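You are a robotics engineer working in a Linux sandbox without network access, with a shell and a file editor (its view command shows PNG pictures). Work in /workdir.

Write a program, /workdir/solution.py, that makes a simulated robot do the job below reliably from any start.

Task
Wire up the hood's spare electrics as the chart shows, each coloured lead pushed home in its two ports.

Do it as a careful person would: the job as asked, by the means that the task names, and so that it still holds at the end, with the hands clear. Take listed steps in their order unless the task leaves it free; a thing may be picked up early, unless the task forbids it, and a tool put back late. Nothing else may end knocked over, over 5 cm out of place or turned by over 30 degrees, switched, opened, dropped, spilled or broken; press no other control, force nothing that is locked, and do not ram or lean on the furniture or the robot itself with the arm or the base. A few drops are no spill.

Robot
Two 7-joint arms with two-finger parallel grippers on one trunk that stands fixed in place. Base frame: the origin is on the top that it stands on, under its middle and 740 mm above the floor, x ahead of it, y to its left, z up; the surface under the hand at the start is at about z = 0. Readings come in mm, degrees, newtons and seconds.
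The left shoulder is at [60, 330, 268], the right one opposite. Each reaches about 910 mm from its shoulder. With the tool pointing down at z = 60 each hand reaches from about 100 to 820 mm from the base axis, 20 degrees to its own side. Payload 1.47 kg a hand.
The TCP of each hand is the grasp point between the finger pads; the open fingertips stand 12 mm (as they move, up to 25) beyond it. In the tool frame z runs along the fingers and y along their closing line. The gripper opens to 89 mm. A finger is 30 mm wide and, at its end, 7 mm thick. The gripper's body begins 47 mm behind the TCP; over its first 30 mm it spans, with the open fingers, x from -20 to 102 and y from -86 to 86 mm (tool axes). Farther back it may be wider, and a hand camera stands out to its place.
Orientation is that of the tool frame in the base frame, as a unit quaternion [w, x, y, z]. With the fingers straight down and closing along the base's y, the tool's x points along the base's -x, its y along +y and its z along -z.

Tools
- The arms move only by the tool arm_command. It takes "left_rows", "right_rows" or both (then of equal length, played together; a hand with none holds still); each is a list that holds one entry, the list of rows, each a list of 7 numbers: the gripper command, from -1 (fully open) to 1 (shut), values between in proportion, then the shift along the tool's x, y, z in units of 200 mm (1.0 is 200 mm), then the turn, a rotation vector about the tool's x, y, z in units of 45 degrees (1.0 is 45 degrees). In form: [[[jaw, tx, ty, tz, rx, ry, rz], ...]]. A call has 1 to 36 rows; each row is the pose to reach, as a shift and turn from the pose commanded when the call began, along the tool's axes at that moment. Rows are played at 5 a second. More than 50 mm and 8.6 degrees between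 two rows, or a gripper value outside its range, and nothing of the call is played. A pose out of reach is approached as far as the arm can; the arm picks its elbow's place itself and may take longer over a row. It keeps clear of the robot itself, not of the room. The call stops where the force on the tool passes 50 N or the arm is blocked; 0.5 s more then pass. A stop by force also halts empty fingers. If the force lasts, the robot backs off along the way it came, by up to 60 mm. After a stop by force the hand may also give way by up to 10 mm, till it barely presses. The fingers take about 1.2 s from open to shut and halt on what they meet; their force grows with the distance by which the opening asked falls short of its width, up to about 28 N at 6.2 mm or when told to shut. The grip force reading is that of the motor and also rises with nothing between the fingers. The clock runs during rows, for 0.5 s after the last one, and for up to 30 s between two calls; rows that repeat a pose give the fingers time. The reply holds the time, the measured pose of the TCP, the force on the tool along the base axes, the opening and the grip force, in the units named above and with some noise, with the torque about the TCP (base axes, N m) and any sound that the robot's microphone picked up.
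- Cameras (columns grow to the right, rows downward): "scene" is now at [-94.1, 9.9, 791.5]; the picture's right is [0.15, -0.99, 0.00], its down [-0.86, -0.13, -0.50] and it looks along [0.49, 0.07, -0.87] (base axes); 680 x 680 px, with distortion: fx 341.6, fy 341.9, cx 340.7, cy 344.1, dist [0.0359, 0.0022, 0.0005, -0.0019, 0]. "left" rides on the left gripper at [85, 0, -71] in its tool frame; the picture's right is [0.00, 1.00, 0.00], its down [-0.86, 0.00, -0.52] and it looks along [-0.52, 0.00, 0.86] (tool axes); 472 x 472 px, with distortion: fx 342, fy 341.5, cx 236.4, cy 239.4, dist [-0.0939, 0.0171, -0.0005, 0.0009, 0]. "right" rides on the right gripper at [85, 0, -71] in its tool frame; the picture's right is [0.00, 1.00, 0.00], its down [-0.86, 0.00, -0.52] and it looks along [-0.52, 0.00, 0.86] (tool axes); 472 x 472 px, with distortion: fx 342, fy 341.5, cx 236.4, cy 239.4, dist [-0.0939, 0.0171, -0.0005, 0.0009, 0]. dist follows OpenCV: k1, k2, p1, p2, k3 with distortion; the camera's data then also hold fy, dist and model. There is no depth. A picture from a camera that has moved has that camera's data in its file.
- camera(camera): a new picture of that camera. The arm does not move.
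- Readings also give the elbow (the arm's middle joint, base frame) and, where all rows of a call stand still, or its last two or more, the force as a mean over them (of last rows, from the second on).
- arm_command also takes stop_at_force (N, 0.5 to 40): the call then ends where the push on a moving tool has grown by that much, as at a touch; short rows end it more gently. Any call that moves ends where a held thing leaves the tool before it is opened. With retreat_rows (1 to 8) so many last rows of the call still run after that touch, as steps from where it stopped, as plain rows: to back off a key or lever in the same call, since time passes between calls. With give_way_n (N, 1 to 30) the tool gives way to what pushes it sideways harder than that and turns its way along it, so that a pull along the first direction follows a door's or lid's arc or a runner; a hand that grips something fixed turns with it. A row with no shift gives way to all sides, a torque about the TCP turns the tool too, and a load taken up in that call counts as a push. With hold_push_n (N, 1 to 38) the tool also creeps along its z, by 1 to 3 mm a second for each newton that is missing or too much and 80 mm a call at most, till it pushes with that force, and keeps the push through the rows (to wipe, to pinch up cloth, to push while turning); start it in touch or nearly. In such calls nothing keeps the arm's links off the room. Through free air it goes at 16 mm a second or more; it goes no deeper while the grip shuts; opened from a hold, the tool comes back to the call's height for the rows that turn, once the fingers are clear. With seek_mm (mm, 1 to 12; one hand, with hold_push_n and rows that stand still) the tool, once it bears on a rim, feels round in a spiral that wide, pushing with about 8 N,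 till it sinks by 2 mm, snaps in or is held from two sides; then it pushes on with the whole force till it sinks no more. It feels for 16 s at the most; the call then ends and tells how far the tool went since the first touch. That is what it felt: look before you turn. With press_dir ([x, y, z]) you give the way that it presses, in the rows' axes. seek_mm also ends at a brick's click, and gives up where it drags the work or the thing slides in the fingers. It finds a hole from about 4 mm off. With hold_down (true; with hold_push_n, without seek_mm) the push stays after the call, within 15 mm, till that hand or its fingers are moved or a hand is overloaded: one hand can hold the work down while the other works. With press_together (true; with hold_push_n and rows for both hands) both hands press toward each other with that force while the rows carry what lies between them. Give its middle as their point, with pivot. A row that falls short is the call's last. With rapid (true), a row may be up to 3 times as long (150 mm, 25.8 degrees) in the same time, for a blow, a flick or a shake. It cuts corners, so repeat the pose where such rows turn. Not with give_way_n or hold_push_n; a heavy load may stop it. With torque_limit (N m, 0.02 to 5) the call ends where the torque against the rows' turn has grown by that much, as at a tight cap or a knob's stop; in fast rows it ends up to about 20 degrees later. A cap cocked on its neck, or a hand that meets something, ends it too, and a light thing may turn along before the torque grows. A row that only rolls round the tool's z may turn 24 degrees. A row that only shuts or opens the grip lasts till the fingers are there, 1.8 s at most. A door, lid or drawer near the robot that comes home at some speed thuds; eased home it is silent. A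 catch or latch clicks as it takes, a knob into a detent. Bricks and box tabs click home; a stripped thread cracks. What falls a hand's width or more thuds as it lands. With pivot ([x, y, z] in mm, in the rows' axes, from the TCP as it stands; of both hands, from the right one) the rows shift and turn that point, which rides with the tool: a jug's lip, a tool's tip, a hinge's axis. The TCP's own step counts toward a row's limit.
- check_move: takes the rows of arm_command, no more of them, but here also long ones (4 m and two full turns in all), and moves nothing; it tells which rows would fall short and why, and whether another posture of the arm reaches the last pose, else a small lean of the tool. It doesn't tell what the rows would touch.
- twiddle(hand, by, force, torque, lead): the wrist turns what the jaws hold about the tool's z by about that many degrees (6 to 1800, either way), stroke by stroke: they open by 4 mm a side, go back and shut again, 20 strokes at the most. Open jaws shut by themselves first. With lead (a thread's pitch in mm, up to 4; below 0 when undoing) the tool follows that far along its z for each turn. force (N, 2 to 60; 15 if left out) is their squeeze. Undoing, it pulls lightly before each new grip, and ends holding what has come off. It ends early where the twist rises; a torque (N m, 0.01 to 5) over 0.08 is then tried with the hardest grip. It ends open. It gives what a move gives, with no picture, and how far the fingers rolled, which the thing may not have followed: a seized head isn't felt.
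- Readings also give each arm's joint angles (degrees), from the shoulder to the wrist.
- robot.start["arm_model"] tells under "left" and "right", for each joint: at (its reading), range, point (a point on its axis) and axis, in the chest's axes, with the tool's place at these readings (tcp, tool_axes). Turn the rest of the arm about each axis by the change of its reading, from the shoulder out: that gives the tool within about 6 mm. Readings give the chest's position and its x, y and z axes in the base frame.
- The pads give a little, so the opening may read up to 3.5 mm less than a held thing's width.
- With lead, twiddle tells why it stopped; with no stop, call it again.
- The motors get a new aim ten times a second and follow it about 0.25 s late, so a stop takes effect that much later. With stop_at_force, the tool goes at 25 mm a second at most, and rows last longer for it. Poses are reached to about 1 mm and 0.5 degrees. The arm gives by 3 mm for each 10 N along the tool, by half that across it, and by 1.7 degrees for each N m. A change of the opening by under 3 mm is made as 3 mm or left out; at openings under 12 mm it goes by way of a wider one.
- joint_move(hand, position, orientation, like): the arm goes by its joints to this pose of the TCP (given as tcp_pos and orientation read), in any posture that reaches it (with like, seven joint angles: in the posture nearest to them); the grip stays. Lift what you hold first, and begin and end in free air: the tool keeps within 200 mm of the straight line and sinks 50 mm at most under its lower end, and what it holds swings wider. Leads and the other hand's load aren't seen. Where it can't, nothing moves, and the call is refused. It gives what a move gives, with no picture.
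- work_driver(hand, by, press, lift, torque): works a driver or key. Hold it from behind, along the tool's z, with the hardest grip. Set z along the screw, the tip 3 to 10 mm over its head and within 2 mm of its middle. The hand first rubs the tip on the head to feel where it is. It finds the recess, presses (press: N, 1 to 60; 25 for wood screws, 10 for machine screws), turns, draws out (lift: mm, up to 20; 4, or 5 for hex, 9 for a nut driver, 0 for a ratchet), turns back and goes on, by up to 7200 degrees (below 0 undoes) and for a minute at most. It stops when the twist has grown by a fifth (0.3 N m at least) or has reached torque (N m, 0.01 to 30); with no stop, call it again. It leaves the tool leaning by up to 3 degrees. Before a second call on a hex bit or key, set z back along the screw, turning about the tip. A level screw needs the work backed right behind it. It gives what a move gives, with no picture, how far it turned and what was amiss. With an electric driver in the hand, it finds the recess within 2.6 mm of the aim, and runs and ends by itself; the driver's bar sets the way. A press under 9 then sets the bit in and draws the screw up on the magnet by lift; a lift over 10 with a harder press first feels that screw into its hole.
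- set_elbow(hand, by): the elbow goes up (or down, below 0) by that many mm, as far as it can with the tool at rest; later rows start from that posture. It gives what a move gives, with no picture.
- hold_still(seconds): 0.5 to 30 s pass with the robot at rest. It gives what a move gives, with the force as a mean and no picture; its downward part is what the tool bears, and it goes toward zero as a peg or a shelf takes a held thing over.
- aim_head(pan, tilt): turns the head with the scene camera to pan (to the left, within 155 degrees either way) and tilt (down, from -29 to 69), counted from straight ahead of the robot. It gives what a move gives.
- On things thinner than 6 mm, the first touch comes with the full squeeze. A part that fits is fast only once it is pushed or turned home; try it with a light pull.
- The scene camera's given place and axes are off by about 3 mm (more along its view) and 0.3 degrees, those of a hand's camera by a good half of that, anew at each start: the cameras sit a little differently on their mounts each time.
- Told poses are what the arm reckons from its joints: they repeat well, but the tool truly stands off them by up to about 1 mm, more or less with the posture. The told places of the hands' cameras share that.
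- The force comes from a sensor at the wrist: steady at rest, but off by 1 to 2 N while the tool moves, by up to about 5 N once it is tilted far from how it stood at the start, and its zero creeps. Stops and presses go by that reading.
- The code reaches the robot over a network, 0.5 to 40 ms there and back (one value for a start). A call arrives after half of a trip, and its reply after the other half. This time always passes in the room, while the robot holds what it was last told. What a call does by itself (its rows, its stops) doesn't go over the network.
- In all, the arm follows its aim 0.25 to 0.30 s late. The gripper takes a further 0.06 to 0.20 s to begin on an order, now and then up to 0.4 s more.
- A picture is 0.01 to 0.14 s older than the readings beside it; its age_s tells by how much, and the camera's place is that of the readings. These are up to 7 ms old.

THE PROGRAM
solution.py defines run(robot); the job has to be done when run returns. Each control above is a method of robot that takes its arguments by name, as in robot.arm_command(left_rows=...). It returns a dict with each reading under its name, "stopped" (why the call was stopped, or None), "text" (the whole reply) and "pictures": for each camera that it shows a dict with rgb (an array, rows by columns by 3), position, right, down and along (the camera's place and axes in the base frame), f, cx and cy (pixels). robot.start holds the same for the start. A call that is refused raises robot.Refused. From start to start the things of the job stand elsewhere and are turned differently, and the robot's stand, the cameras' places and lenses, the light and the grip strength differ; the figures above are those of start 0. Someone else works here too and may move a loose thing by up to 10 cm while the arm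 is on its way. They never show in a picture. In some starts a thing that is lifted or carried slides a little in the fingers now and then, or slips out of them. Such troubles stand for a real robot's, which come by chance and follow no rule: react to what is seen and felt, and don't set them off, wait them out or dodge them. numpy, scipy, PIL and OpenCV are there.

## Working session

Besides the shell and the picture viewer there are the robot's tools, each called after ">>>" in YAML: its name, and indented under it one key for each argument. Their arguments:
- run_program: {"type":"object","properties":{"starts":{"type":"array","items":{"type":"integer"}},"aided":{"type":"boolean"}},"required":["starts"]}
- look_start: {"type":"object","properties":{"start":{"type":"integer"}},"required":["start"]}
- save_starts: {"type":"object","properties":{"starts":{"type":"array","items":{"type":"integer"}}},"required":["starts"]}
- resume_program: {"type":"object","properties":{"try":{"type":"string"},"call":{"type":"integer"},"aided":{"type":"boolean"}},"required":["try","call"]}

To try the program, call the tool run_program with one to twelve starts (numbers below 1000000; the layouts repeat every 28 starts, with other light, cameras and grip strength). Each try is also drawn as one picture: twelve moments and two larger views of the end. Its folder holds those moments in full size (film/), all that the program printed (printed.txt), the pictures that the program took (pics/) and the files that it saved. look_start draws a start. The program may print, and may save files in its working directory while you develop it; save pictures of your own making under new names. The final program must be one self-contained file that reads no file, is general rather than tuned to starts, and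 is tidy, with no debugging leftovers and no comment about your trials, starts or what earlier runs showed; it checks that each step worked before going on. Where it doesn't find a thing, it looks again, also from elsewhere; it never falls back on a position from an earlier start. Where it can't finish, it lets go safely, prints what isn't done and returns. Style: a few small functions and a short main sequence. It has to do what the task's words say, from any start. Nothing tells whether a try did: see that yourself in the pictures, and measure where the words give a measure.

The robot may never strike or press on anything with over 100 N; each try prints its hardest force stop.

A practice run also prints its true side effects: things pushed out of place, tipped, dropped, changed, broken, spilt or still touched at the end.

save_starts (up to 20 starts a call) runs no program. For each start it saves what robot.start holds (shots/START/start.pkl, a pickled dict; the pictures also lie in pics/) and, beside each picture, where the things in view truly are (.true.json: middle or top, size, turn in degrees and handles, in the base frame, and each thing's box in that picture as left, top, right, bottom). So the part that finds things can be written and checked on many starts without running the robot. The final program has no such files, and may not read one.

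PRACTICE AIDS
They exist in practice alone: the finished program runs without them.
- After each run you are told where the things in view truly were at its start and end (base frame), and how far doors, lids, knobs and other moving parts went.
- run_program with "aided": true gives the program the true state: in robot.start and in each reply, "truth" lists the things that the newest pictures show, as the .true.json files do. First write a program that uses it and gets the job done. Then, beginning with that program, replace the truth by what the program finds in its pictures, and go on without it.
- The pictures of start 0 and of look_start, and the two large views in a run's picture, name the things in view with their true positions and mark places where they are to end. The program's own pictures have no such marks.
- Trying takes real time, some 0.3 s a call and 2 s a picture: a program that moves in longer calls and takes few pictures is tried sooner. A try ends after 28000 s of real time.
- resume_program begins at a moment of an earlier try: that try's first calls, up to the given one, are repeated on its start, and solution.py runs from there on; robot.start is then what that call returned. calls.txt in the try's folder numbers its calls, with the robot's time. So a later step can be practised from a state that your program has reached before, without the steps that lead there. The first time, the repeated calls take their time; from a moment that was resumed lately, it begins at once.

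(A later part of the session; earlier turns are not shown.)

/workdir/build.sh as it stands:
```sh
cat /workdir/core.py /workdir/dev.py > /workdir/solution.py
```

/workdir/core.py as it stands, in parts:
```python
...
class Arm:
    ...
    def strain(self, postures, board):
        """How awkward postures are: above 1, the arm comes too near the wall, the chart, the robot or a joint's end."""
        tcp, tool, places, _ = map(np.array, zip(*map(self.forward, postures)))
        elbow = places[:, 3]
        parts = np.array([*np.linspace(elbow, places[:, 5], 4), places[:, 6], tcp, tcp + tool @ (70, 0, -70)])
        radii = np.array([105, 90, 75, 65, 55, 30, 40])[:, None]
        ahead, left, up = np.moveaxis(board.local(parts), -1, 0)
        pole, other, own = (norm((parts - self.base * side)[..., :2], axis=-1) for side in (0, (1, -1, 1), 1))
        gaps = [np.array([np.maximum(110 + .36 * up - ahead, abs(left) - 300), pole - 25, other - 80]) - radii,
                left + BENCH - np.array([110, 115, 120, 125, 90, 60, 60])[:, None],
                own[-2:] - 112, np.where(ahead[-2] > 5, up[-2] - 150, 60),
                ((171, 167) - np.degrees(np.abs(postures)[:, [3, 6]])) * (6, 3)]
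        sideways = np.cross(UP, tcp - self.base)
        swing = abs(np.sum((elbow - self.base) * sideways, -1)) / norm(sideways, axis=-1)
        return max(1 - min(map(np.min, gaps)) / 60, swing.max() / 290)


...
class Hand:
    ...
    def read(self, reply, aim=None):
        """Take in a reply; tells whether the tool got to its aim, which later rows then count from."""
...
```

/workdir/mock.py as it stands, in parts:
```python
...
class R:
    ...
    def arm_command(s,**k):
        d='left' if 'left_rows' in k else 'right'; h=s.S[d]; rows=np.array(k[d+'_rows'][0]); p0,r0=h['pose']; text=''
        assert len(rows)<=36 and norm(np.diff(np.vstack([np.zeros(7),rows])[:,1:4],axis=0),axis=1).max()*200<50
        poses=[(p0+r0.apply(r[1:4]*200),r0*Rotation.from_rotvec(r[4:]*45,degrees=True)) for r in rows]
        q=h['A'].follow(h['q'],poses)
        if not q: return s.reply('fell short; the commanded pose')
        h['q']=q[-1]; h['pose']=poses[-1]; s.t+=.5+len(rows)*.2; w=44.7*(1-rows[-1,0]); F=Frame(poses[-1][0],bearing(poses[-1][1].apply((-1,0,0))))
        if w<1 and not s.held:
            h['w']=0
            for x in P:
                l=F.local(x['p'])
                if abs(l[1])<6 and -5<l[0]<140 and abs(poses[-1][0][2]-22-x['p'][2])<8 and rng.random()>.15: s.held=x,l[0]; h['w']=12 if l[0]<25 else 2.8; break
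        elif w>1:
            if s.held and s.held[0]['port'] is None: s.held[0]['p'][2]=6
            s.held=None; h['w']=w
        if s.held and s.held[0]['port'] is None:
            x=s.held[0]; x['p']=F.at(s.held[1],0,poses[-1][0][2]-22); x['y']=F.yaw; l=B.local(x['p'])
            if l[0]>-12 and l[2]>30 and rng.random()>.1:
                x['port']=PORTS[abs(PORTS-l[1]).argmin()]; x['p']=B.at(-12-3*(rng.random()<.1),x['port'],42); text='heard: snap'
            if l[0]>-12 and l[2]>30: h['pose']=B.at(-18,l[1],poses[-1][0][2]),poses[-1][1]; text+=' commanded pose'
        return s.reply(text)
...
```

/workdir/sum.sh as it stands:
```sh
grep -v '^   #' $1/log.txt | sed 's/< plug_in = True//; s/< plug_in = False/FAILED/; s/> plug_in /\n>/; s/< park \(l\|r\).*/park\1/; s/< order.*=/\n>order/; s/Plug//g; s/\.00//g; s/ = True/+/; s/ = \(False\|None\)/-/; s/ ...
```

```bash
cd /workdir && python - <<'EOF'
s=open('core.py').read()
a="""                ((171, 167) - np.degrees(np.abs(postures)[:, [3, 6]])) * (6, 3)]"""
assert a in s
s=s.replace(a,"""                ((171, 167) - np.degrees(np.abs(postures)[:, [3, 6]])) * (6, 3), (np.degrees(postures)[:, 5] + 89) * 8]""")
open('core.py','w').write(s)
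EOF
(python t11.py 6 0 4 > /tmp/a.txt &  python t11.py 2 18 8 > /tmp/b.txt; wait); cat /tmp/a.txt /tmp/b.txt | sed 's/(-2[25]0,/(/g'; sed -i "s/and rng.random()>.1:/and rng.random()>-1:/; s/if l\[0\]>-12 and l\[2\]>30: h/if l[0]<-30: x['port']=None\n            if l[0]>-12 and l[2]>30: h/; s/if s.held and s.held\[0\]\['port'\] is None:$/if s.held:/" mock.py; (timeout 400 python mock.py 8 & timeout 400 python mock.py 6; wait) | tail -20; sh sum.sh /tmp/mock8 400; sh sum.sh /tmp/mock6 400
```

```text
6 [461.  61.] 4s 330:lF1(-80)>135 135:l1(-80)>135 360:lF3(-80)>105 105:l1(-110)>105 205:lF1(10)>205 75:lF1(10)>205 300:lF1(10)>300 45:lF1(10)>300 235:lF1(10)>235 15:lF1(10)>235 -15:rF1(-40)>-235 -235:rF1(-40)>-235 -45:r1(-10)>-205 -205:r1(-10)>-205 -75:rF1(-100)>-295 -295:rF1(-100)>-295 -105:rF1(-70)>-265 -265:rF1(-70)>-265 -135:rF1(-130)>-325 -325:rF1(-130)>-325
0 [462.  12.] 4s 330:lF1(70)>330 135:lF1(70)>330 360:lF1(70)>360 105:lF1(70)>360 205:lF1(10)>205 75:lF1(10)>205 300:lF1(70)>300 45:lF1(70)>300 235:lF1(40)>235 15:lF1(40)>235 -15:rF1(-40)>-235 -235:rF1(-40)>-235 -45:r1(-10)>-205 -205:r1(-10)>-205 -75:rF1(-70)>-295 -295:rF1(-70)>-295 -105:rF1(-70)>-265 -265:rF1(-70)>-265 -135:rF1(-100)>-325 -325:rF1(-100)>-325
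4 [ 469. -138.] 4s 330:l1(130)>330 135:l1(130)>330 360:lF1(190)>360 105:lF1(190)>360 205:l1(40)>205 75:r1(40)>205 300:l1(190)>45 45:r1(190)>45 235:r1(190)>15 15:r1(190)>15 -15:rF1(50)>-235 -235:rF1(50)>-235 -45:rF1(50)>-205 -205:rF1(50)>-205 -75:rF1(140)>-75 -295:rF1(140)>-75 -105:rF1(80)>-105 -265:rF1(80)>-105 -135:rF1(80)>-135 -325:rF1(80)>-135
2 [466. -84.] 4s 330:lF1(130)>330 135:lF1(130)>330 360:lF1(160)>360 105:lF1(160)>360 205:l1(10)>205 75:l1(10)>205 300:lF1(100)>300 45:lF1(100)>300 235:l1(40)>235 15:l1(40)>235 -15:rF1(-10)>-235 -235:rF1(-10)>-235 -45:rF1(20)>-205 -205:rF1(20)>-205 -75:rF1(-10)>-295 -295:rF1(-10)>-295 -105:rF1(-10)>-265 -265:rF1(-10)>-265 -135:rF1(80)>-135 -325:rF1(80)>-135
18 [ 465. -191.] 4s 330:l1(130)>330 135:l1(130)>330 360:l1(160)>360 105:l1(160)>360 205:r1(250)>75 75:r1(250)>75 300:r1(220)>45 45:r1(220)>45 235:r1(190)>15 15:r1(190)>15 -15:rF1(200)>-15 -235:rF1(200)>-15 -45:rF1(170)>-45 -205:rF1(170)>-45 -75:rF1(140)>-75 -295:rF1(140)>-75 -105:rF2(-215,-330)>-105 -265:rF2(-215,-330)>-105 -135:rF2(-215,-330)>-135 -325:rF1(-310)>-135
8 [390. -11.] 19s 330:NONE 135:r1(40)>330 360:NONE 105:rF7(-50)>105 205:r1(10)>205 75:rF1(10)>205 300:r7(40)>300 45:rF1(-170)>45 235:rF1(-200)>15 15:rF1(-200)>15 -15:rF1(-190)>-15 -235:rF1(-190)>-15 -45:rF2(-245,-210)>-45 -205:rF1(-190)>-45 -75:rF2(-245,-240)>-75 -295:rF2(-245,-240)>-75 -105:r1(-250)>-105 -265:rF2(-245,-270)>-105 -135:r1(-280)>-135 -325:r1(-280)>-135
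All leads are wired and checked.
Not wired: green
 
>order (purple blue brown pink green) 
> purple v3 ((-68,308 y-21) (-81,275 y-21 s0.88)) rgrasp+ push235+ 
> purple v4 ((-68,308 y-21)) DRAW#66 rgrasp+ push15+ ->((-220,-180 y0 s1)) v9 ((-68,308 y-21)) DRAW#106 rgrasp+ push235+ ->((-220,60 y0 s1)) v14 ((-68,308 y-21)) DRAW#146 rgrasp+ push15-(seek#162) ->((-250,-210 y0 s1)) v15 ((-208,-234 y-30)) rgrasp+ push15+ v17 ((-68,308 y-21)) DRAW#196 rgrasp-#201 none lgrasp+ push235+ 
> blue v18 ((-65,104 y11) (-59,68 y11 s0.91)) lgrasp+ push135+ 
> blue v19 ((-59,68 y11)) B9+60:20 lgrasp+ push330+ 
> brown v20 ((-104,204 y6) (-101,169 y4 s0.85)) B9+36:36 lgrasp+ push105+ 
> brown v21 ((-104,204 y6)) DRAW#280 lgrasp+ push105+ ->((-220,-30 y0 s1)) v26 ((-104,204 y6)) DRAW#320 lgrasp+ push105+ ->((-220,30 y0 s1)) v31 ((-104,204 y6)) B9+36:46 lgrasp+ push360+ 
> pink v32 ((-143,93 y-12) (-149,128 y-8 s0.87)) lgrasp+ push75+ 
> pink v33 ((-149,128 y-8)) lgrasp+ push205+ 
> green v34 ((-76,418 y-15) (-85,383 y-14 s0.91)) LAY40#414 v35 none LAY40#420 v36 none lgrasp+ push300+ 
> green v37 ((-76,418 y-15)) DRAW#446 rgrasp+ push300+ ->((-220,60 y0 s1)) v42 ((-76,417 y-15)) DRAW#488 rgrasp+ push300+ ->((-220,120 y0 s1)) v47 ((-76,417 y-15)) DRAW#530 rgrasp+ push300+ ->((-220,-0 y0 s1)) v52 ((-76,417 y-15)) DRAW#572 rgrasp+ push300+ ->((-220,60 y0 s1)) v57 ((-76,417 y-15)) DRAW#614 rgrasp+ push300+ ->((-250,90 y0 s1)) v62 ((-76,417 y-15)) DRAW#656 rgrasp+ push300+ ->((-250,
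>order (white black yellow red orange) 
> white v75 ((-67,-88 y11) (-66,-123 y-3 s0.90)) rgrasp+ push-45+ 
> white v76 ((-66,-124 y-4)) rgrasp+ push-205+ 
> black v77 ((-103,-244 y-8) (-103,-280 y-7 s0.83)) rgrasp+ push-295+ 
> black v78 ((-103,-243 y-7 s0.79)) rgrasp+ push-75+ 
> yellow v79 ((-108,-202 y-12) (-109,-166 y-4 s0.77)) B9+48:31 rgrasp+ push-135+ 
> yellow v80 ((-108,-202 y-12)) B9+48:31 rgrasp+ push-325+ 
> red v81 ((-121,-46 y-5) (-122,-10 y14 s0.85)) rgrasp+ push-105+ 
> red v82 ((-121,-10 y14)) rgrasp+ push-265+ 
> orange v83 ((-138,-358 y10) (-138,-322 y-9 s0.83)) rgrasp+ push-235+ 
> orange v84 ((-138,-358 y9)) rgrasp-#958 v85 ((-138,-358 y9)) DRAW#968 rgrasp-#974 none B9+24:48 rgrasp+ push-15+ 
> check 1.5 -2.25 -1.5 -2.25 -0.5 -1.5 -2.25 -1.5 -0.5 -2.25 -1.5 inf -1.5 1.5 -1.25 1.5 -1.5 -1.25 -0.5 -1.5 rgrasp+ press-325+SNAP rgrasp+ press105+SNAP lgrasp+ press205+SNAP < check- 
>order (green) 
> green v92 ((-76,418 y-14)) DRAW#1063 rgrasp+ push300+ ->((-220,60 y0 s1)) v97 ((-76,417 y-15)) DRAW#1105 rgrasp+ push300+ ->((-220,120 y0 s1)) v102 ((-76,417 y-15)) DRAW#1147 rgrasp+ push300+ ->((-220,-0 y0 s1)) v107 ((-76,417 y-15)) DRAW#1189 rgrasp+ push300+ ->((-220,60 y0 s1)) v112 ((-76,417 y-15)) DRAW#1231 rgrasp-#1238 none DRAW#1243 rgrasp-#1247 none FAILED 
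>order ()
> check -1.5 -1.5 -1.5 -2.25 -0.5 -1.5 -2.25 -1.5 -0.5 -2.25 -1.5 inf -1.5 -1.5 -1.25 -1.5 -1.5 -1.25 -0.5 -1.5 < check- 
>order (green) 
> green v119 ((-76,418 y-14)) DRAW#1283 rgrasp+ push300+ ->((-220,60 y0 s1)) v124 ((-76,417 y-15)) DRAW#1325 rgrasp+ push300+ ->((-220,120 y0 s1)) v129 ((-76,417 y-15)) DRAW#1367 rgrasp+ push300+ ->((-220,-0 y0 s1)) v134 ((-76,417 y-15)) DRAW#1409 rgrasp+ push300+ ->((-220,60 y0 s1)) v139 ((-76,417 y-15)) DRAW#1451 rgrasp+ push300+ ->((-250,90 y0 s1)) v144 ((-76,417 y-15)) DRAW#1493 rgrasp+ push30
>order ()
> check -1.5 -1.5 -1.5 -2.25 -0.5 -1.5 -2.25 -1.5 -0.5 -2.25 -1.5 inf -1.5 -1.5 -1.25 -1.5 -1.5 -1.25 -0.5 -1.5 < check- real 257 s 
 plain
 t2660 
 
>order (pink purple brown blue green) 
> pink v3 ((-94,155 y-6) (-97,119 y-6 s0.88)) lgrasp+ push205+ 
> pink v4 ((-97,119 y-6)) lgrasp+ push75+ 
> purple v5 ((-47,353 y11) (-40,318 y11 s0.89)) lgrasp-#81 v6 ((-47,353 y11) (-40,318 y11 s0.89)) lgrasp+ push235+ 
> purple v7 ((-40,318 y10)) lgrasp+ push15+ 
> brown v8 ((-115,199 y4) (-117,235 y4 s0.89)) lgrasp-#130 v9 ((-117,235 y4) (-115,199 y4 s0.88)) lgrasp+ push360+ 
> brown v10 ((-115,199 y4)) lgrasp+ push105+ 
> blue v11 ((-106,21 y-16) (-97,56 y-17 s0.84)) B9+36:21 lgrasp+ push135+ 
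> blue v12 ((-105,21 y-16)) lgrasp+ push330+ 
> green v13 ((-131,357 y-4) (-135,322 y-7 s0.90)) lgrasp+ push300+ 
> green v14 ((-131,357 y-5)) lgrasp+ push45+ 
>order (yellow white black red orange) 
> yellow v17 ((-80,-166 y-5) (-80,-202 y5 s0.87)) rgrasp+ push-135+ 
> yellow v18 ((-80,-202 y6)) DRAW#279 rgrasp-#283 none B9+0:41 rgrasp+ push-325+ 
> white v19 ((-115,-124 y4) (-115,-88 y15 s0.91)) rgrasp+ push-45+ 
> white v20 ((-115,-124 y4)) B9+36:24 rgrasp-#328 v21 ((-115,-124 y4)) DRAW#336 rgrasp+ push-205+ ->((-220,-30 y0 s1)) v26 ((-115,-124 y4)) B9+48:45 rgrasp+ push-45+ 
> black v27 ((-145,-280 y11) (-145,-244 y-13 s0.86)) rgrasp+ push-295+ 
> black v28 ((-146,-243 y-13)) rgrasp+ push-75+ 
> red v29 ((-96,-46 y-4) (-96,-9 y-4 s0.85)) rgrasp+ push-105+ 
> red v30 ((-96,-10 y-5)) rgrasp+ push-265+ 
> orange v31 ((-159,-358 y10) (-159,-322 y14 s0.83)) rgrasp+ push-235+ 
> orange v32 ((-159,-358 y10)) rgrasp+ push-15+ 
> check -1.5 -1.5 -1.5 -2.25 -0.5 -1.5 -2.25 -1.5 -0.5 -2.25 -1.5 1.75 -1.5 -1.5 -1.25 -1.5 -1.5 -1.25 -0.5 -1.5 lgrasp+ press45+SNAP < check- real 47 s 
 plain
 t820 
```

```bash
cd /workdir && sh build.sh && cp core.py old/core_v5.py
```

```text
(no output)
```

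>>> run_program:
  starts: [36,112,113,114,116,118,119,121,122,125,130,137]

```text
start 36: the program ran to its end; ended at 3464 s after 1383 calls; force stops 0; side effects: none; picture: runs/016_start36/film.png
truly, at the start (base frame, mm): green lead middle [-46.0, 159.0, 2.0]; green plug middle [41.0, 231.0, 6.0], turned 120.0 degrees; green plug middle [59.0, 200.0, 6.0], turned 120.0 degrees; purple lead middle [30.0, 98.0, 2.0]; purple plug middle [125.0, 159.0, 6.0], turned 114.0 degrees; purple plug middle [139.0, 126.0, 6.0], turned 114.0 degrees; brown lead middle [116.0, -37.0, 2.0]; brown plug middle [173.0, 61.0, 6.0], turned 141.0 degrees; brown plug middle [200.0, 38.0, 6.0], turned 138.0 degrees; pink lead middle [121.0, -101.0, 3.0]; pink plug middle [197.0, -24.0, 6.0], turned 127.0 degrees; pink plug middle [224.0, -46.0, 6.0], turned 123.0 degrees; blue lead middle [234.0, -91.0, 2.0]; blue plug middle [271.0, 17.0, 6.0], turned 146.0 degrees; blue plug middle [301.0, -4.0, 6.0], turned 146.0 degrees; red lead middle [304.0, -163.0, 3.0]
truly, at the end (base frame, mm): green lead middle [206.0, 33.0, 34.0]; green plug middle [353.0, 6.0, 42.0], turned -45.0 degrees; green plug middle [173.0, 187.0, 42.0], turned 135.0 degrees; purple lead middle [224.0, 7.0, 24.0]; purple plug middle [374.0, -15.0, 42.0], turned 135.0 degrees; purple plug middle [218.0, 141.0, 42.0], turned 135.0 degrees; brown lead middle [268.0, -73.0, 25.0]; brown plug middle [196.0, -115.0, 6.0], turned 65.0 degrees; brown plug middle [310.0, 49.0, 42.0], turned -45.0 degrees; pink lead middle [221.0, 5.0, 27.0]; pink plug middle [240.0, 119.0, 42.0], turned -45.0 degrees; pink plug middle [332.0, 27.0, 42.0], turned -43.0 degrees; blue lead middle [170.0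, 82.0, 25.0]; blue plug middle [289.0, 70.0, 42.0], turned 135.0 degrees; blue plug middle [151.0, 208.0, 42.0], turned 135.0 degrees; red lead middle [433.0, -201.0, 22.0]
Not wired: brown

start 112: the program ran to its end; ended at 1230 s after 604 calls; force stops 0; side effects: none; picture: runs/016_start112/film.png
truly, at the start (base frame, mm): green lead middle [284.0, 443.0, 2.0]; green plug middle [397.0, 438.0, 6.0], turned 79.0 degrees; green plug middle [390.0, 403.0, 6.0], turned 79.0 degrees; purple lead middle [225.0, 329.0, 2.0]; purple plug middle [336.0, 303.0, 6.0], turned 68.0 degrees; purple plug middle [322.0, 270.0, 6.0], turned 68.0 degrees; brown lead middle [282.0, 250.0, 2.0]; brown plug middle [395.0, 238.0, 6.0], turned 75.0 degrees; brown plug middle [386.0, 203.0, 6.0], turned 75.0 degrees; pink lead middle [228.0, 184.0, 2.0]; pink plug middle [329.0, 134.0, 6.0], turned 55.0 degrees; pink plug middle [308.0, 104.0, 6.0], turned 55.0 degrees; blue lead middle [309.0, 61.0, 2.0]; blue plug middle [420.0, 83.0, 6.0], turned 92.0 degrees; blue plug middle [421.0, 47.0, 6.0], turned 92.0 degrees; red lead middle [307.0, 7.0, 2.0]
truly, at the end (base frame, mm): green lead middle [376.0, 183.0, 33.0]; green plug middle [454.0, 55.0, 42.0], turned 90.0 degrees; green plug middle [454.0, 310.0, 42.0], turned 90.0 degrees; purple lead middle [363.0, 133.0, 28.0]; purple plug middle [454.0, 25.0, 42.0], turned 94.0 degrees; purple plug middle [454.0, 245.0, 42.0], turned 90.0 degrees; brown lead middle [370.0, 243.0, 22.0]; brown plug middle [454.0, 370.0, 42.0], turned 91.0 degrees; brown plug middle [454.0, 115.0, 42.0], turned 90.0 degrees; pink lead middle [349.0, 149.0, 20.0]; pink plug middle [454.0, 215.0, 42.0], turned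 90.0 degrees; pink plug middle [454.0, 85.0, 42.0], turned 90.0 degrees; blue lead middle [372.0, 243.0, 24.0]; blue plug middle [454.0, 145.0, 42.0], turned 90.0 degrees; blue plug middle [454.0, 340.0, 42.0], turned 90.0 degrees; red lead middle [361.0, -173.0, 27.0]
All leads are wired and checked.

start 113: the program ran to its end; ended at 1059 s after 516 calls; force stops 0; side effects: none; picture: runs/016_start113/film.png
truly, at the start (base frame, mm): green lead middle [244.0, 391.0, 2.0]; green plug middle [358.0, 392.0, 6.0], turned 81.0 degrees; green plug middle [352.0, 356.0, 6.0], turned 81.0 degrees; purple lead middle [242.0, 240.0, 2.0]; purple plug middle [354.0, 253.0, 6.0], turned 87.0 degrees; purple plug middle [353.0, 217.0, 6.0], turned 87.0 degrees; brown lead middle [194.0, 108.0, 3.0]; brown plug middle [290.0, 170.0, 6.0], turned 109.0 degrees; brown plug middle [303.0, 136.0, 6.0], turned 114.0 degrees; pink lead middle [217.0, 73.0, 3.0]; pink plug middle [331.0, 91.0, 6.0], turned 87.0 degrees; pink plug middle [326.0, 53.0, 6.0], turned 94.0 degrees; blue lead middle [236.0, 8.0, 2.0]; blue plug middle [348.0, 13.0, 6.0], turned 84.0 degrees; blue plug middle [344.0, -23.0, 6.0], turned 84.0 degrees; red lead middle [205.0, -85.0, 2.0]
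truly, at the end (base frame, mm): green lead middle [329.0, 132.0, 34.0]; green plug middle [404.0, 5.0, 42.0], turned 90.0 degrees; green plug middle [404.0, 260.0, 42.0], turned 90.0 degrees; purple lead middle [312.0, 83.0, 29.0]; purple plug middle [404.0, -25.0, 42.0], turned -90.0 degrees; purple plug middle [404.0, 195.0, 42.0], turned 90.0 degrees; brown lead middle [320.0, 191.0, 21.0]; brown plug middle [404.0, 320.0, 42.0], turned 90.0 degrees; brown plug middle [404.0, 65.0, 42.0], turned 90.0 degrees; pink lead middle [302.0, 92.0, 25.0]; pink plug middle [404.0, 35.0, 42.0], turned -90.0 degrees; pink plug middle [404.0, 165.0, 42.0], turned 90.0 degrees; blue lead middle [320.0, 192.0, 23.0]; blue plug middle [404.0, 95.0, 42.0], turned 90.0 degrees; blue plug middle [404.0, 290.0, 42.0], turned 90.0 degrees; red lead middle [313.0, -224.0, 24.0]
All leads are wired and checked.

start 114: the program ran to its end; ended at 1277 s after 634 calls; force stops 0; side effects: none; picture: runs/016_start114/film.png
truly, at the start (base frame, mm): green lead middle [248.0, 208.0, 2.0]; green plug middle [324.0, 292.0, 6.0], turned 128.0 degrees; green plug middle [346.0, 264.0, 6.0], turned 128.0 degrees; purple lead middle [313.0, 242.0, 6.0]; purple plug middle [425.0, 244.0, 6.0], turned 82.0 degrees; purple plug middle [420.0, 209.0, 6.0], turned 82.0 degrees; brown lead middle [209.0, 0.0, 2.0]; brown plug middle [318.0, 31.0, 6.0], turned 97.0 degrees; brown plug middle [322.0, -5.0, 6.0], turned 97.0 degrees; pink lead middle [309.0, 73.0, 2.0]; pink plug middle [417.0, 103.0, 6.0], turned 96.0 degrees; pink plug middle [421.0, 67.0, 6.0], turned 96.0 degrees; blue lead middle [294.0, -52.0, 4.0]; blue plug middle [405.0, -37.0, 6.0], turned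 91.0 degrees; blue plug middle [407.0, -70.0, 6.0], turned 83.0 degrees; red lead middle [304.0, -89.0, 2.0]
truly, at the end (base frame, mm): green lead middle [375.0, 85.0, 36.0]; green plug middle [454.0, -45.0, 42.0], turned 90.0 degrees; green plug middle [454.0, 210.0, 42.0], turned 90.0 degrees; purple lead middle [367.0, 34.0, 26.0]; purple plug middle [454.0, -75.0, 42.0], turned -84.0 degrees; purple plug middle [454.0, 145.0, 42.0], turned 90.0 degrees; brown lead middle [378.0, 137.0, 40.0]; brown plug middle [454.0, 15.0, 42.0], turned -91.0 degrees; brown plug middle [454.0, 270.0, 42.0], turned 90.0 degrees; pink lead middle [351.0, 57.0, 18.0]; pink plug middle [454.0, 115.0, 42.0], turned 90.0 degrees; pink plug middle [454.0, -15.0, 42.0], turned 90.0 degrees; blue lead middle [381.0, 142.0, 24.0]; blue plug middle [454.0, 45.0, 42.0], turned 90.0 degrees; blue plug middle [454.0, 240.0, 42.0], turned 90.0 degrees; red lead middle [363.0, -274.0, 22.0]
All leads are wired and checked.

start 116: the program ran to its end; ended at 1648 s after 770 calls; force stops 1, the hardest at 50 N; side effects: none; picture: runs/016_start116/film.png
truly, at the start (base frame, mm): green lead middle [311.0, 282.0, 2.0]; green plug middle [424.0, 281.0, 6.0], turned 80.0 degrees; green plug middle [418.0, 246.0, 6.0], turned 80.0 degrees; purple lead middle [242.0, 163.0, 2.0]; purple plug middle [356.0, 161.0, 6.0], turned 80.0 degrees; purple plug middle [349.0, 126.0, 6.0], turned 80.0 degrees; brown lead middle [295.0, 9.0, 4.0]; brown plug middle [389.0, 73.0, 6.0], turned 115.0 degrees; brown plug middle [403.0, 40.0, 6.0], turned 114.0 degrees; pink lead middle [281.0, -20.0, 3.0]; pink plug middle [393.0, -4.0, 6.0], turned 87.0 degrees; pink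 plug middle [392.0, -42.0, 6.0], turned 91.0 degrees; blue lead middle [238.0, -105.0, 2.0]; blue plug middle [350.0, -90.0, 6.0], turned 88.0 degrees; blue plug middle [349.0, -126.0, 6.0], turned 88.0 degrees; red lead middle [251.0, -186.0, 2.0]
truly, at the end (base frame, mm): green lead middle [381.0, 32.0, 36.0]; green plug middle [454.0, -95.0, 42.0], turned 90.0 degrees; green plug middle [454.0, 160.0, 42.0], turned 90.0 degrees; purple lead middle [360.0, -17.0, 30.0]; purple plug middle [454.0, -125.0, 42.0], turned -90.0 degrees; purple plug middle [454.0, 95.0, 42.0], turned -90.0 degrees; brown lead middle [371.0, 90.0, 23.0]; brown plug middle [454.0, 220.0, 42.0], turned 91.0 degrees; brown plug middle [454.0, -35.0, 42.0], turned 91.0 degrees; pink lead middle [371.0, -29.0, 26.0]; pink plug middle [454.0, 65.0, 42.0], turned -90.0 degrees; pink plug middle [454.0, -65.0, 42.0], turned -90.0 degrees; blue lead middle [389.0, 98.0, 34.0]; blue plug middle [454.0, 190.0, 42.0], turned 91.0 degrees; blue plug middle [454.0, -5.0, 42.0], turned 90.0 degrees; red lead middle [369.0, -337.0, 31.0]
All leads are wired and checked.

start 118: the program ran to its end; ended at 1425 s after 686 calls; force stops 0; side effects: none; picture: runs/016_start118/film.png
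truly, at the start (base frame, mm): green lead middle [217.0, 410.0, 3.0]; green plug middle [330.0, 417.0, 6.0], turned 85.0 degrees; green plug middle [326.0, 382.0, 6.0], turned 83.0 degrees; purple lead middle [308.0, 374.0, 2.0]; purple plug middle [414.0, 414.0, 6.0], turned 101.0 degrees; purple plug middle [421.0, 379.0, 6.0], turned 101.0 degrees; brown lead middle [233.0, 270.0, 2.0]; brown plug middle [344.0, 295.0, 6.0], turned 94.0 degrees; brown plug middle [346.0, 259.0, 6.0], turned 94.0 degrees; pink lead middle [256.0, 209.0, 2.0]; pink plug middle [368.0, 215.0, 6.0], turned 84.0 degrees; pink plug middle [365.0, 179.0, 6.0], turned 84.0 degrees; blue lead middle [254.0, 130.0, 2.0]; blue plug middle [366.0, 116.0, 6.0], turned 74.0 degrees; blue plug middle [356.0, 81.0, 6.0], turned 74.0 degrees; red lead middle [311.0, 1.0, 2.0]
truly, at the end (base frame, mm): green lead middle [381.0, 223.0, 30.0]; green plug middle [454.0, 360.0, 42.0], turned -90.0 degrees; green plug middle [454.0, 105.0, 42.0], turned 91.0 degrees; purple lead middle [377.0, 188.0, 25.0]; purple plug middle [454.0, 75.0, 42.0], turned 90.0 degrees; purple plug middle [454.0, 295.0, 42.0], turned 90.0 degrees; brown lead middle [374.0, 294.0, 33.0]; brown plug middle [454.0, 420.0, 42.0], turned -90.0 degrees; brown plug middle [454.0, 165.0, 42.0], turned -90.0 degrees; pink lead middle [351.0, 196.0, 18.0]; pink plug middle [454.0, 265.0, 42.0], turned 90.0 degrees; pink plug middle [454.0, 135.0, 42.0], turned 90.0 degrees; blue lead middle [368.0, 287.0, 33.0]; blue plug middle [454.0, 195.0, 42.0], turned 90.0 degrees; blue plug middle [454.0, 390.0, 42.0], turned 90.0 degrees; red lead middle [362.0, -118.0, 21.0]
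All leads are wired and checked.

start 119: the program ran to its end; ended at 2769 s after 1440 calls; force stops 0; side effects: none; picture: runs/016_start119/film.png
truly, at the start (base frame, mm): green lead middle [177.0, 211.0, 2.0]; green plug middle [274.0, 269.0, 6.0], turned 112.0 degrees; green plug middle [288.0, 235.0, 6.0], turned 112.0 degrees; purple lead middle [294.0, 207.0, 6.0]; purple plug middle [406.0, 215.0, 6.0], turned 83.0 degrees; purple plug middle [402.0, 179.0, 6.0], turned 83.0 degrees; brown lead middle [222.0, 141.0, 4.0]; brown plug middle [335.0, 129.0, 6.0], turned 75.0 degrees; brown plug middle [324.0, 95.0, 6.0], turned 74.0 degrees; pink lead middle [290.0, 109.0, 2.0]; pink plug middle [403.0, 110.0, 6.0], turned 82.0 degrees; pink plug middle [397.0, 74.0, 6.0], turned 81.0 degrees; blue lead middle [292.0, 4.0, 2.0]; blue plug middle [400.0, 35.0, 6.0], turned 97.0 degrees; blue plug middle [404.0, -1.0, 6.0], turned 97.0 degrees; red lead middle [285.0, -70.0, 2.0]
truly, at the end (base frame, mm): green lead middle [365.0, 81.0, 36.0]; green plug middle [454.0, -45.0, 42.0], turned -90.0 degrees; green plug middle [454.0, 210.0, 42.0], turned -90.0 degrees; purple lead middle [375.0, 38.0, 29.0]; purple plug middle [453.0, -74.0, 42.0], turned 89.0 degrees; purple plug middle [454.0, 145.0, 42.0], turned 90.0 degrees; brown lead middle [369.0, 144.0, 23.0]; brown plug middle [454.0, 270.0, 42.0], turned 90.0 degrees; brown plug middle [454.0, 15.0, 42.0], turned 90.0 degrees; pink lead middle [349.0, 50.0, 20.0]; pink plug middle [454.0, 115.0, 42.0], turned 91.0 degrees; pink plug middle [454.0, -15.0, 42.0], turned 89.0 degrees; blue lead middle [356.0, 146.0, 24.0]; blue plug middle [454.0, 240.0, 42.0], turned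 90.0 degrees; blue plug middle [452.0, 45.0, 42.0], turned 90.0 degrees; red lead middle [363.0, -275.0, 26.0]
Not wired: orange

start 121: the program ran to its end; ended at 1286 s after 612 calls; force stops 1, the hardest at 52 N; side effects: none; picture: runs/016_start121/film.png
truly, at the start (base frame, mm): green lead middle [294.0, 278.0, 2.0]; green plug middle [403.0, 307.0, 6.0], turned 95.0 degrees; green plug middle [407.0, 271.0, 6.0], turned 95.0 degrees; purple lead middle [213.0, 214.0, 2.0]; purple plug middle [326.0, 204.0, 6.0], turned 76.0 degrees; purple plug middle [317.0, 169.0, 6.0], turned 76.0 degrees; brown lead middle [231.0, 109.0, 2.0]; brown plug middle [342.0, 127.0, 6.0], turned 90.0 degrees; brown plug middle [343.0, 91.0, 6.0], turned 90.0 degrees; pink lead middle [213.0, 30.0, 2.0]; pink plug middle [324.0, 44.0, 6.0], turned 88.0 degrees; pink plug middle [323.0, 8.0, 6.0], turned 88.0 degrees; blue lead middle [286.0, -40.0, 2.0]; blue plug middle [397.0, -18.0, 6.0], turned 92.0 degrees; blue plug middle [398.0, -54.0, 6.0], turned 92.0 degrees; red lead middle [290.0, -152.0, 2.0]
truly, at the end (base frame, mm): green lead middle [378.0, 83.0, 34.0]; green plug middle [454.0, -45.0, 42.0], turned 90.0 degrees; green plug middle [454.0, 210.0, 42.0], turned 90.0 degrees; purple lead middle [362.0, 32.0, 27.0]; purple plug middle [454.0, -75.0, 42.0], turned -90.0 degrees; purple plug middle [454.0, 145.0, 42.0], turned 90.0 degrees; brown lead middle [376.0, 140.0, 19.0]; brown plug middle [454.0, 270.0, 42.0], turned 90.0 degrees; brown plug middle [454.0, 15.0, 42.0], turned 91.0 degrees; pink lead middle [349.0, 48.0, 20.0]; pink plug middle [453.0, 115.0, 42.0], turned 91.0 degrees; pink plug middle [454.0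, -15.0, 42.0], turned 90.0 degrees; blue lead middle [372.0, 142.0, 23.0]; blue plug middle [454.0, 45.0, 42.0], turned 90.0 degrees; blue plug middle [454.0, 240.0, 42.0], turned 90.0 degrees; red lead middle [354.0, -267.0, 30.0]
All leads are wired and checked.

start 122: the program ran to its end; ended at 1188 s after 590 calls; force stops 0; side effects: none; picture: runs/016_start122/film.png
truly, at the start (base frame, mm): green lead middle [257.0, 325.0, 2.0]; green plug middle [368.0, 303.0, 6.0], turned 70.0 degrees; green plug middle [355.0, 269.0, 6.0], turned 70.0 degrees; purple lead middle [277.0, 238.0, 2.0]; purple plug middle [385.0, 206.0, 6.0], turned 64.0 degrees; purple plug middle [370.0, 173.0, 6.0], turned 64.0 degrees; brown lead middle [310.0, 110.0, 2.0]; brown plug middle [422.0, 127.0, 6.0], turned 90.0 degrees; brown plug middle [421.0, 92.0, 6.0], turned 90.0 degrees; pink lead middle [267.0, 50.0, 2.0]; pink plug middle [380.0, 52.0, 6.0], turned 82.0 degrees; pink plug middle [375.0, 16.0, 6.0], turned 82.0 degrees; blue lead middle [282.0, -28.0, 2.0]; blue plug middle [395.0, -33.0, 6.0], turned 78.0 degrees; blue plug middle [387.0, -68.0, 6.0], turned 78.0 degrees; red lead middle [243.0, -123.0, 2.0]
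truly, at the end (base frame, mm): green lead middle [381.0, 83.0, 36.0]; green plug middle [454.0, -45.0, 42.0], turned 90.0 degrees; green plug middle [454.0, 210.0, 42.0], turned 90.0 degrees; purple lead middle [372.0, 40.0, 32.0]; purple plug middle [454.0, -75.0, 42.0], turned 90.0 degrees; purple plug middle [454.0, 145.0, 42.0], turned -102.0 degrees; brown lead middle [370.0, 145.0, 21.0]; brown plug middle [454.0, 270.0, 42.0], turned 90.0 degrees; brown plug middle [454.0, 15.0, 42.0], turned 89.0 degrees; pink lead middle [350.0, 48.0, 18.0]; pink plug middle [454.0, 115.0, 42.0], turned 90.0 degrees; pink plug middle [454.0, -15.0, 42.0], turned 90.0 degrees; blue lead middle [372.0, 142.0, 25.0]; blue plug middle [454.0, 45.0, 42.0], turned 90.0 degrees; blue plug middle [454.0, 240.0, 42.0], turned 90.0 degrees; red lead middle [363.0, -275.0, 27.0]
All leads are wired and checked.

start 125: the program ran to its end; ended at 1230 s after 585 calls; force stops 0; side effects: none; picture: runs/016_start125/film.png
truly, at the start (base frame, mm): green lead middle [297.0, 254.0, 2.0]; green plug middle [389.0, 319.0, 6.0], turned 116.0 degrees; green plug middle [405.0, 287.0, 6.0], turned 116.0 degrees; purple lead middle [278.0, 117.0, 5.0]; purple plug middle [354.0, 201.0, 6.0], turned 128.0 degrees; purple plug middle [376.0, 173.0, 6.0], turned 129.0 degrees; brown lead middle [228.0, 128.0, 5.0]; brown plug middle [340.0, 124.0, 7.0], turned 77.0 degrees; brown plug middle [331.0, 70.0, 7.0], turned 69.0 degrees; pink lead middle [308.0, 94.0, 4.0]; pink plug middle [414.0, 59.0, 6.0], turned 59.0 degrees; pink plug middle [400.0, 25.0, 6.0], turned 62.0 degrees; blue lead middle [310.0, -19.0, 2.0]; blue plug middle [422.0, -24.0, 6.0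], turned 78.0 degrees; blue plug middle [415.0, -60.0, 6.0], turned 78.0 degrees; red lead middle [248.0, -112.0, 2.0]
truly, at the end (base frame, mm): green lead middle [379.0, 86.0, 34.0]; green plug middle [454.0, -45.0, 42.0], turned 90.0 degrees; green plug middle [454.0, 210.0, 42.0], turned 90.0 degrees; purple lead middle [359.0, 34.0, 23.0]; purple plug middle [454.0, 145.0, 42.0], turned 90.0 degrees; purple plug middle [454.0, -75.0, 42.0], turned 90.0 degrees; brown lead middle [367.0, 139.0, 37.0]; brown plug middle [454.0, 15.0, 42.0], turned -90.0 degrees; brown plug middle [454.0, 270.0, 42.0], turned -88.0 degrees; pink lead middle [350.0, 51.0, 18.0]; pink plug middle [454.0, 115.0, 42.0], turned 90.0 degrees; pink plug middle [454.0, -15.0, 42.0], turned 90.0 degrees; blue lead middle [377.0, 123.0, 27.0]; blue plug middle [454.0, 45.0, 42.0], turned -90.0 degrees; blue plug middle [454.0, 240.0, 42.0], turned 90.0 degrees; red lead middle [362.0, -276.0, 30.0]
All leads are wired and checked.

start 130: the program ran to its end; ended at 1082 s after 525 calls; force stops 0; side effects: none; picture: runs/016_start130/film.png
truly, at the start (base frame, mm): green lead middle [286.0, 226.0, 2.0]; green plug middle [397.0, 203.0, 6.0], turned 69.0 degrees; green plug middle [384.0, 170.0, 6.0], turned 69.0 degrees; purple lead middle [296.0, 134.0, 2.0]; purple plug middle [408.0, 122.0, 6.0], turned 75.0 degrees; purple plug middle [399.0, 87.0, 6.0], turned 75.0 degrees; brown lead middle [207.0, 32.0, 2.0]; brown plug middle [321.0, 33.0, 6.0], turned 81.0 degrees; brown plug middle [315.0, -2.0, 6.0], turned 81.0 degrees; pink lead middle [281.0, -42.0, 2.0]; pink plug middle [394.0, -36.0, 6.0], turned 84.0 degrees; pink plug middle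 [390.0, -72.0, 6.0], turned 84.0 degrees; blue lead middle [260.0, -148.0, 2.0]; blue plug middle [372.0, -131.0, 6.0], turned 90.0 degrees; blue plug middle [372.0, -167.0, 6.0], turned 90.0 degrees; red lead middle [274.0, -224.0, 2.0]
truly, at the end (base frame, mm): green lead middle [382.0, -18.0, 28.0]; green plug middle [454.0, -145.0, 42.0], turned 90.0 degrees; green plug middle [454.0, 110.0, 42.0], turned 90.0 degrees; purple lead middle [375.0, -65.0, 25.0]; purple plug middle [454.0, -175.0, 42.0], turned 90.0 degrees; purple plug middle [454.0, 45.0, 42.0], turned 90.0 degrees; brown lead middle [369.0, 41.0, 23.0]; brown plug middle [454.0, 170.0, 42.0], turned 90.0 degrees; brown plug middle [454.0, -85.0, 42.0], turned 90.0 degrees; pink lead middle [350.0, -53.0, 19.0]; pink plug middle [454.0, 15.0, 42.0], turned 90.0 degrees; pink plug middle [454.0, -115.0, 42.0], turned 90.0 degrees; blue lead middle [372.0, 42.0, 25.0]; blue plug middle [454.0, -55.0, 42.0], turned 90.0 degrees; blue plug middle [454.0, 140.0, 42.0], turned 90.0 degrees; red lead middle [364.0, -374.0, 22.0]
All leads are wired and checked.

start 137: the program ran to its end; ended at 1112 s after 545 calls; force stops 0; side effects: none; picture: runs/016_start137/film.png
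truly, at the start (base frame, mm): green lead middle [261.0, 412.0, 2.0]; green plug middle [374.0, 418.0, 6.0], turned 84.0 degrees; green plug middle [370.0, 383.0, 6.0], turned 84.0 degrees; purple lead middle [224.0, 251.0, 2.0]; purple plug middle [315.0, 318.0, 6.0], turned 117.0 degrees; purple plug middle [332.0, 286.0, 6.0], turned 117.0 degrees; brown lead middle [256.0, 155.0, 2.0]; brown plug middle [342.0, 228.0, 6.0], turned 121.0 degrees; brown plug middle [361.0, 198.0, 6.0], turned 121.0 degrees; pink lead middle [205.0, 100.0, 4.0]; pink plug middle [310.0, 140.0, 6.0], turned 103.0 degrees; pink plug middle [317.0, 104.0, 6.0], turned 102.0 degrees; blue lead middle [200.0, 36.0, 2.0]; blue plug middle [310.0, 62.0, 6.0], turned 94.0 degrees; blue plug middle [312.0, 26.0, 6.0], turned 94.0 degrees; red lead middle [202.0, -41.0, 2.0]
truly, at the end (base frame, mm): green lead middle [317.0, 183.0, 25.0]; green plug middle [404.0, 310.0, 42.0], turned 90.0 degrees; green plug middle [404.0, 55.0, 42.0], turned 90.0 degrees; purple lead middle [318.0, 138.0, 28.0]; purple plug middle [404.0, 25.0, 42.0], turned 90.0 degrees; purple plug middle [404.0, 245.0, 42.0], turned 90.0 degrees; brown lead middle [325.0, 238.0, 22.0]; brown plug middle [404.0, 370.0, 42.0], turned 90.0 degrees; brown plug middle [404.0, 115.0, 42.0], turned 90.0 degrees; pink lead middle [303.0, 131.0, 22.0]; pink plug middle [404.0, 215.0, 42.0], turned 90.0 degrees; pink plug middle [404.0, 85.0, 42.0], turned 90.0 degrees; blue lead middle [322.0, 243.0, 28.0]; blue plug middle [404.0, 145.0, 42.0], turned 90.0 degrees; blue plug middle [404.0, 340.0, 42.0], turned 90.0 degrees; red lead middle [315.0, -155.0, 33.0]
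All leads are wired and checked.
```

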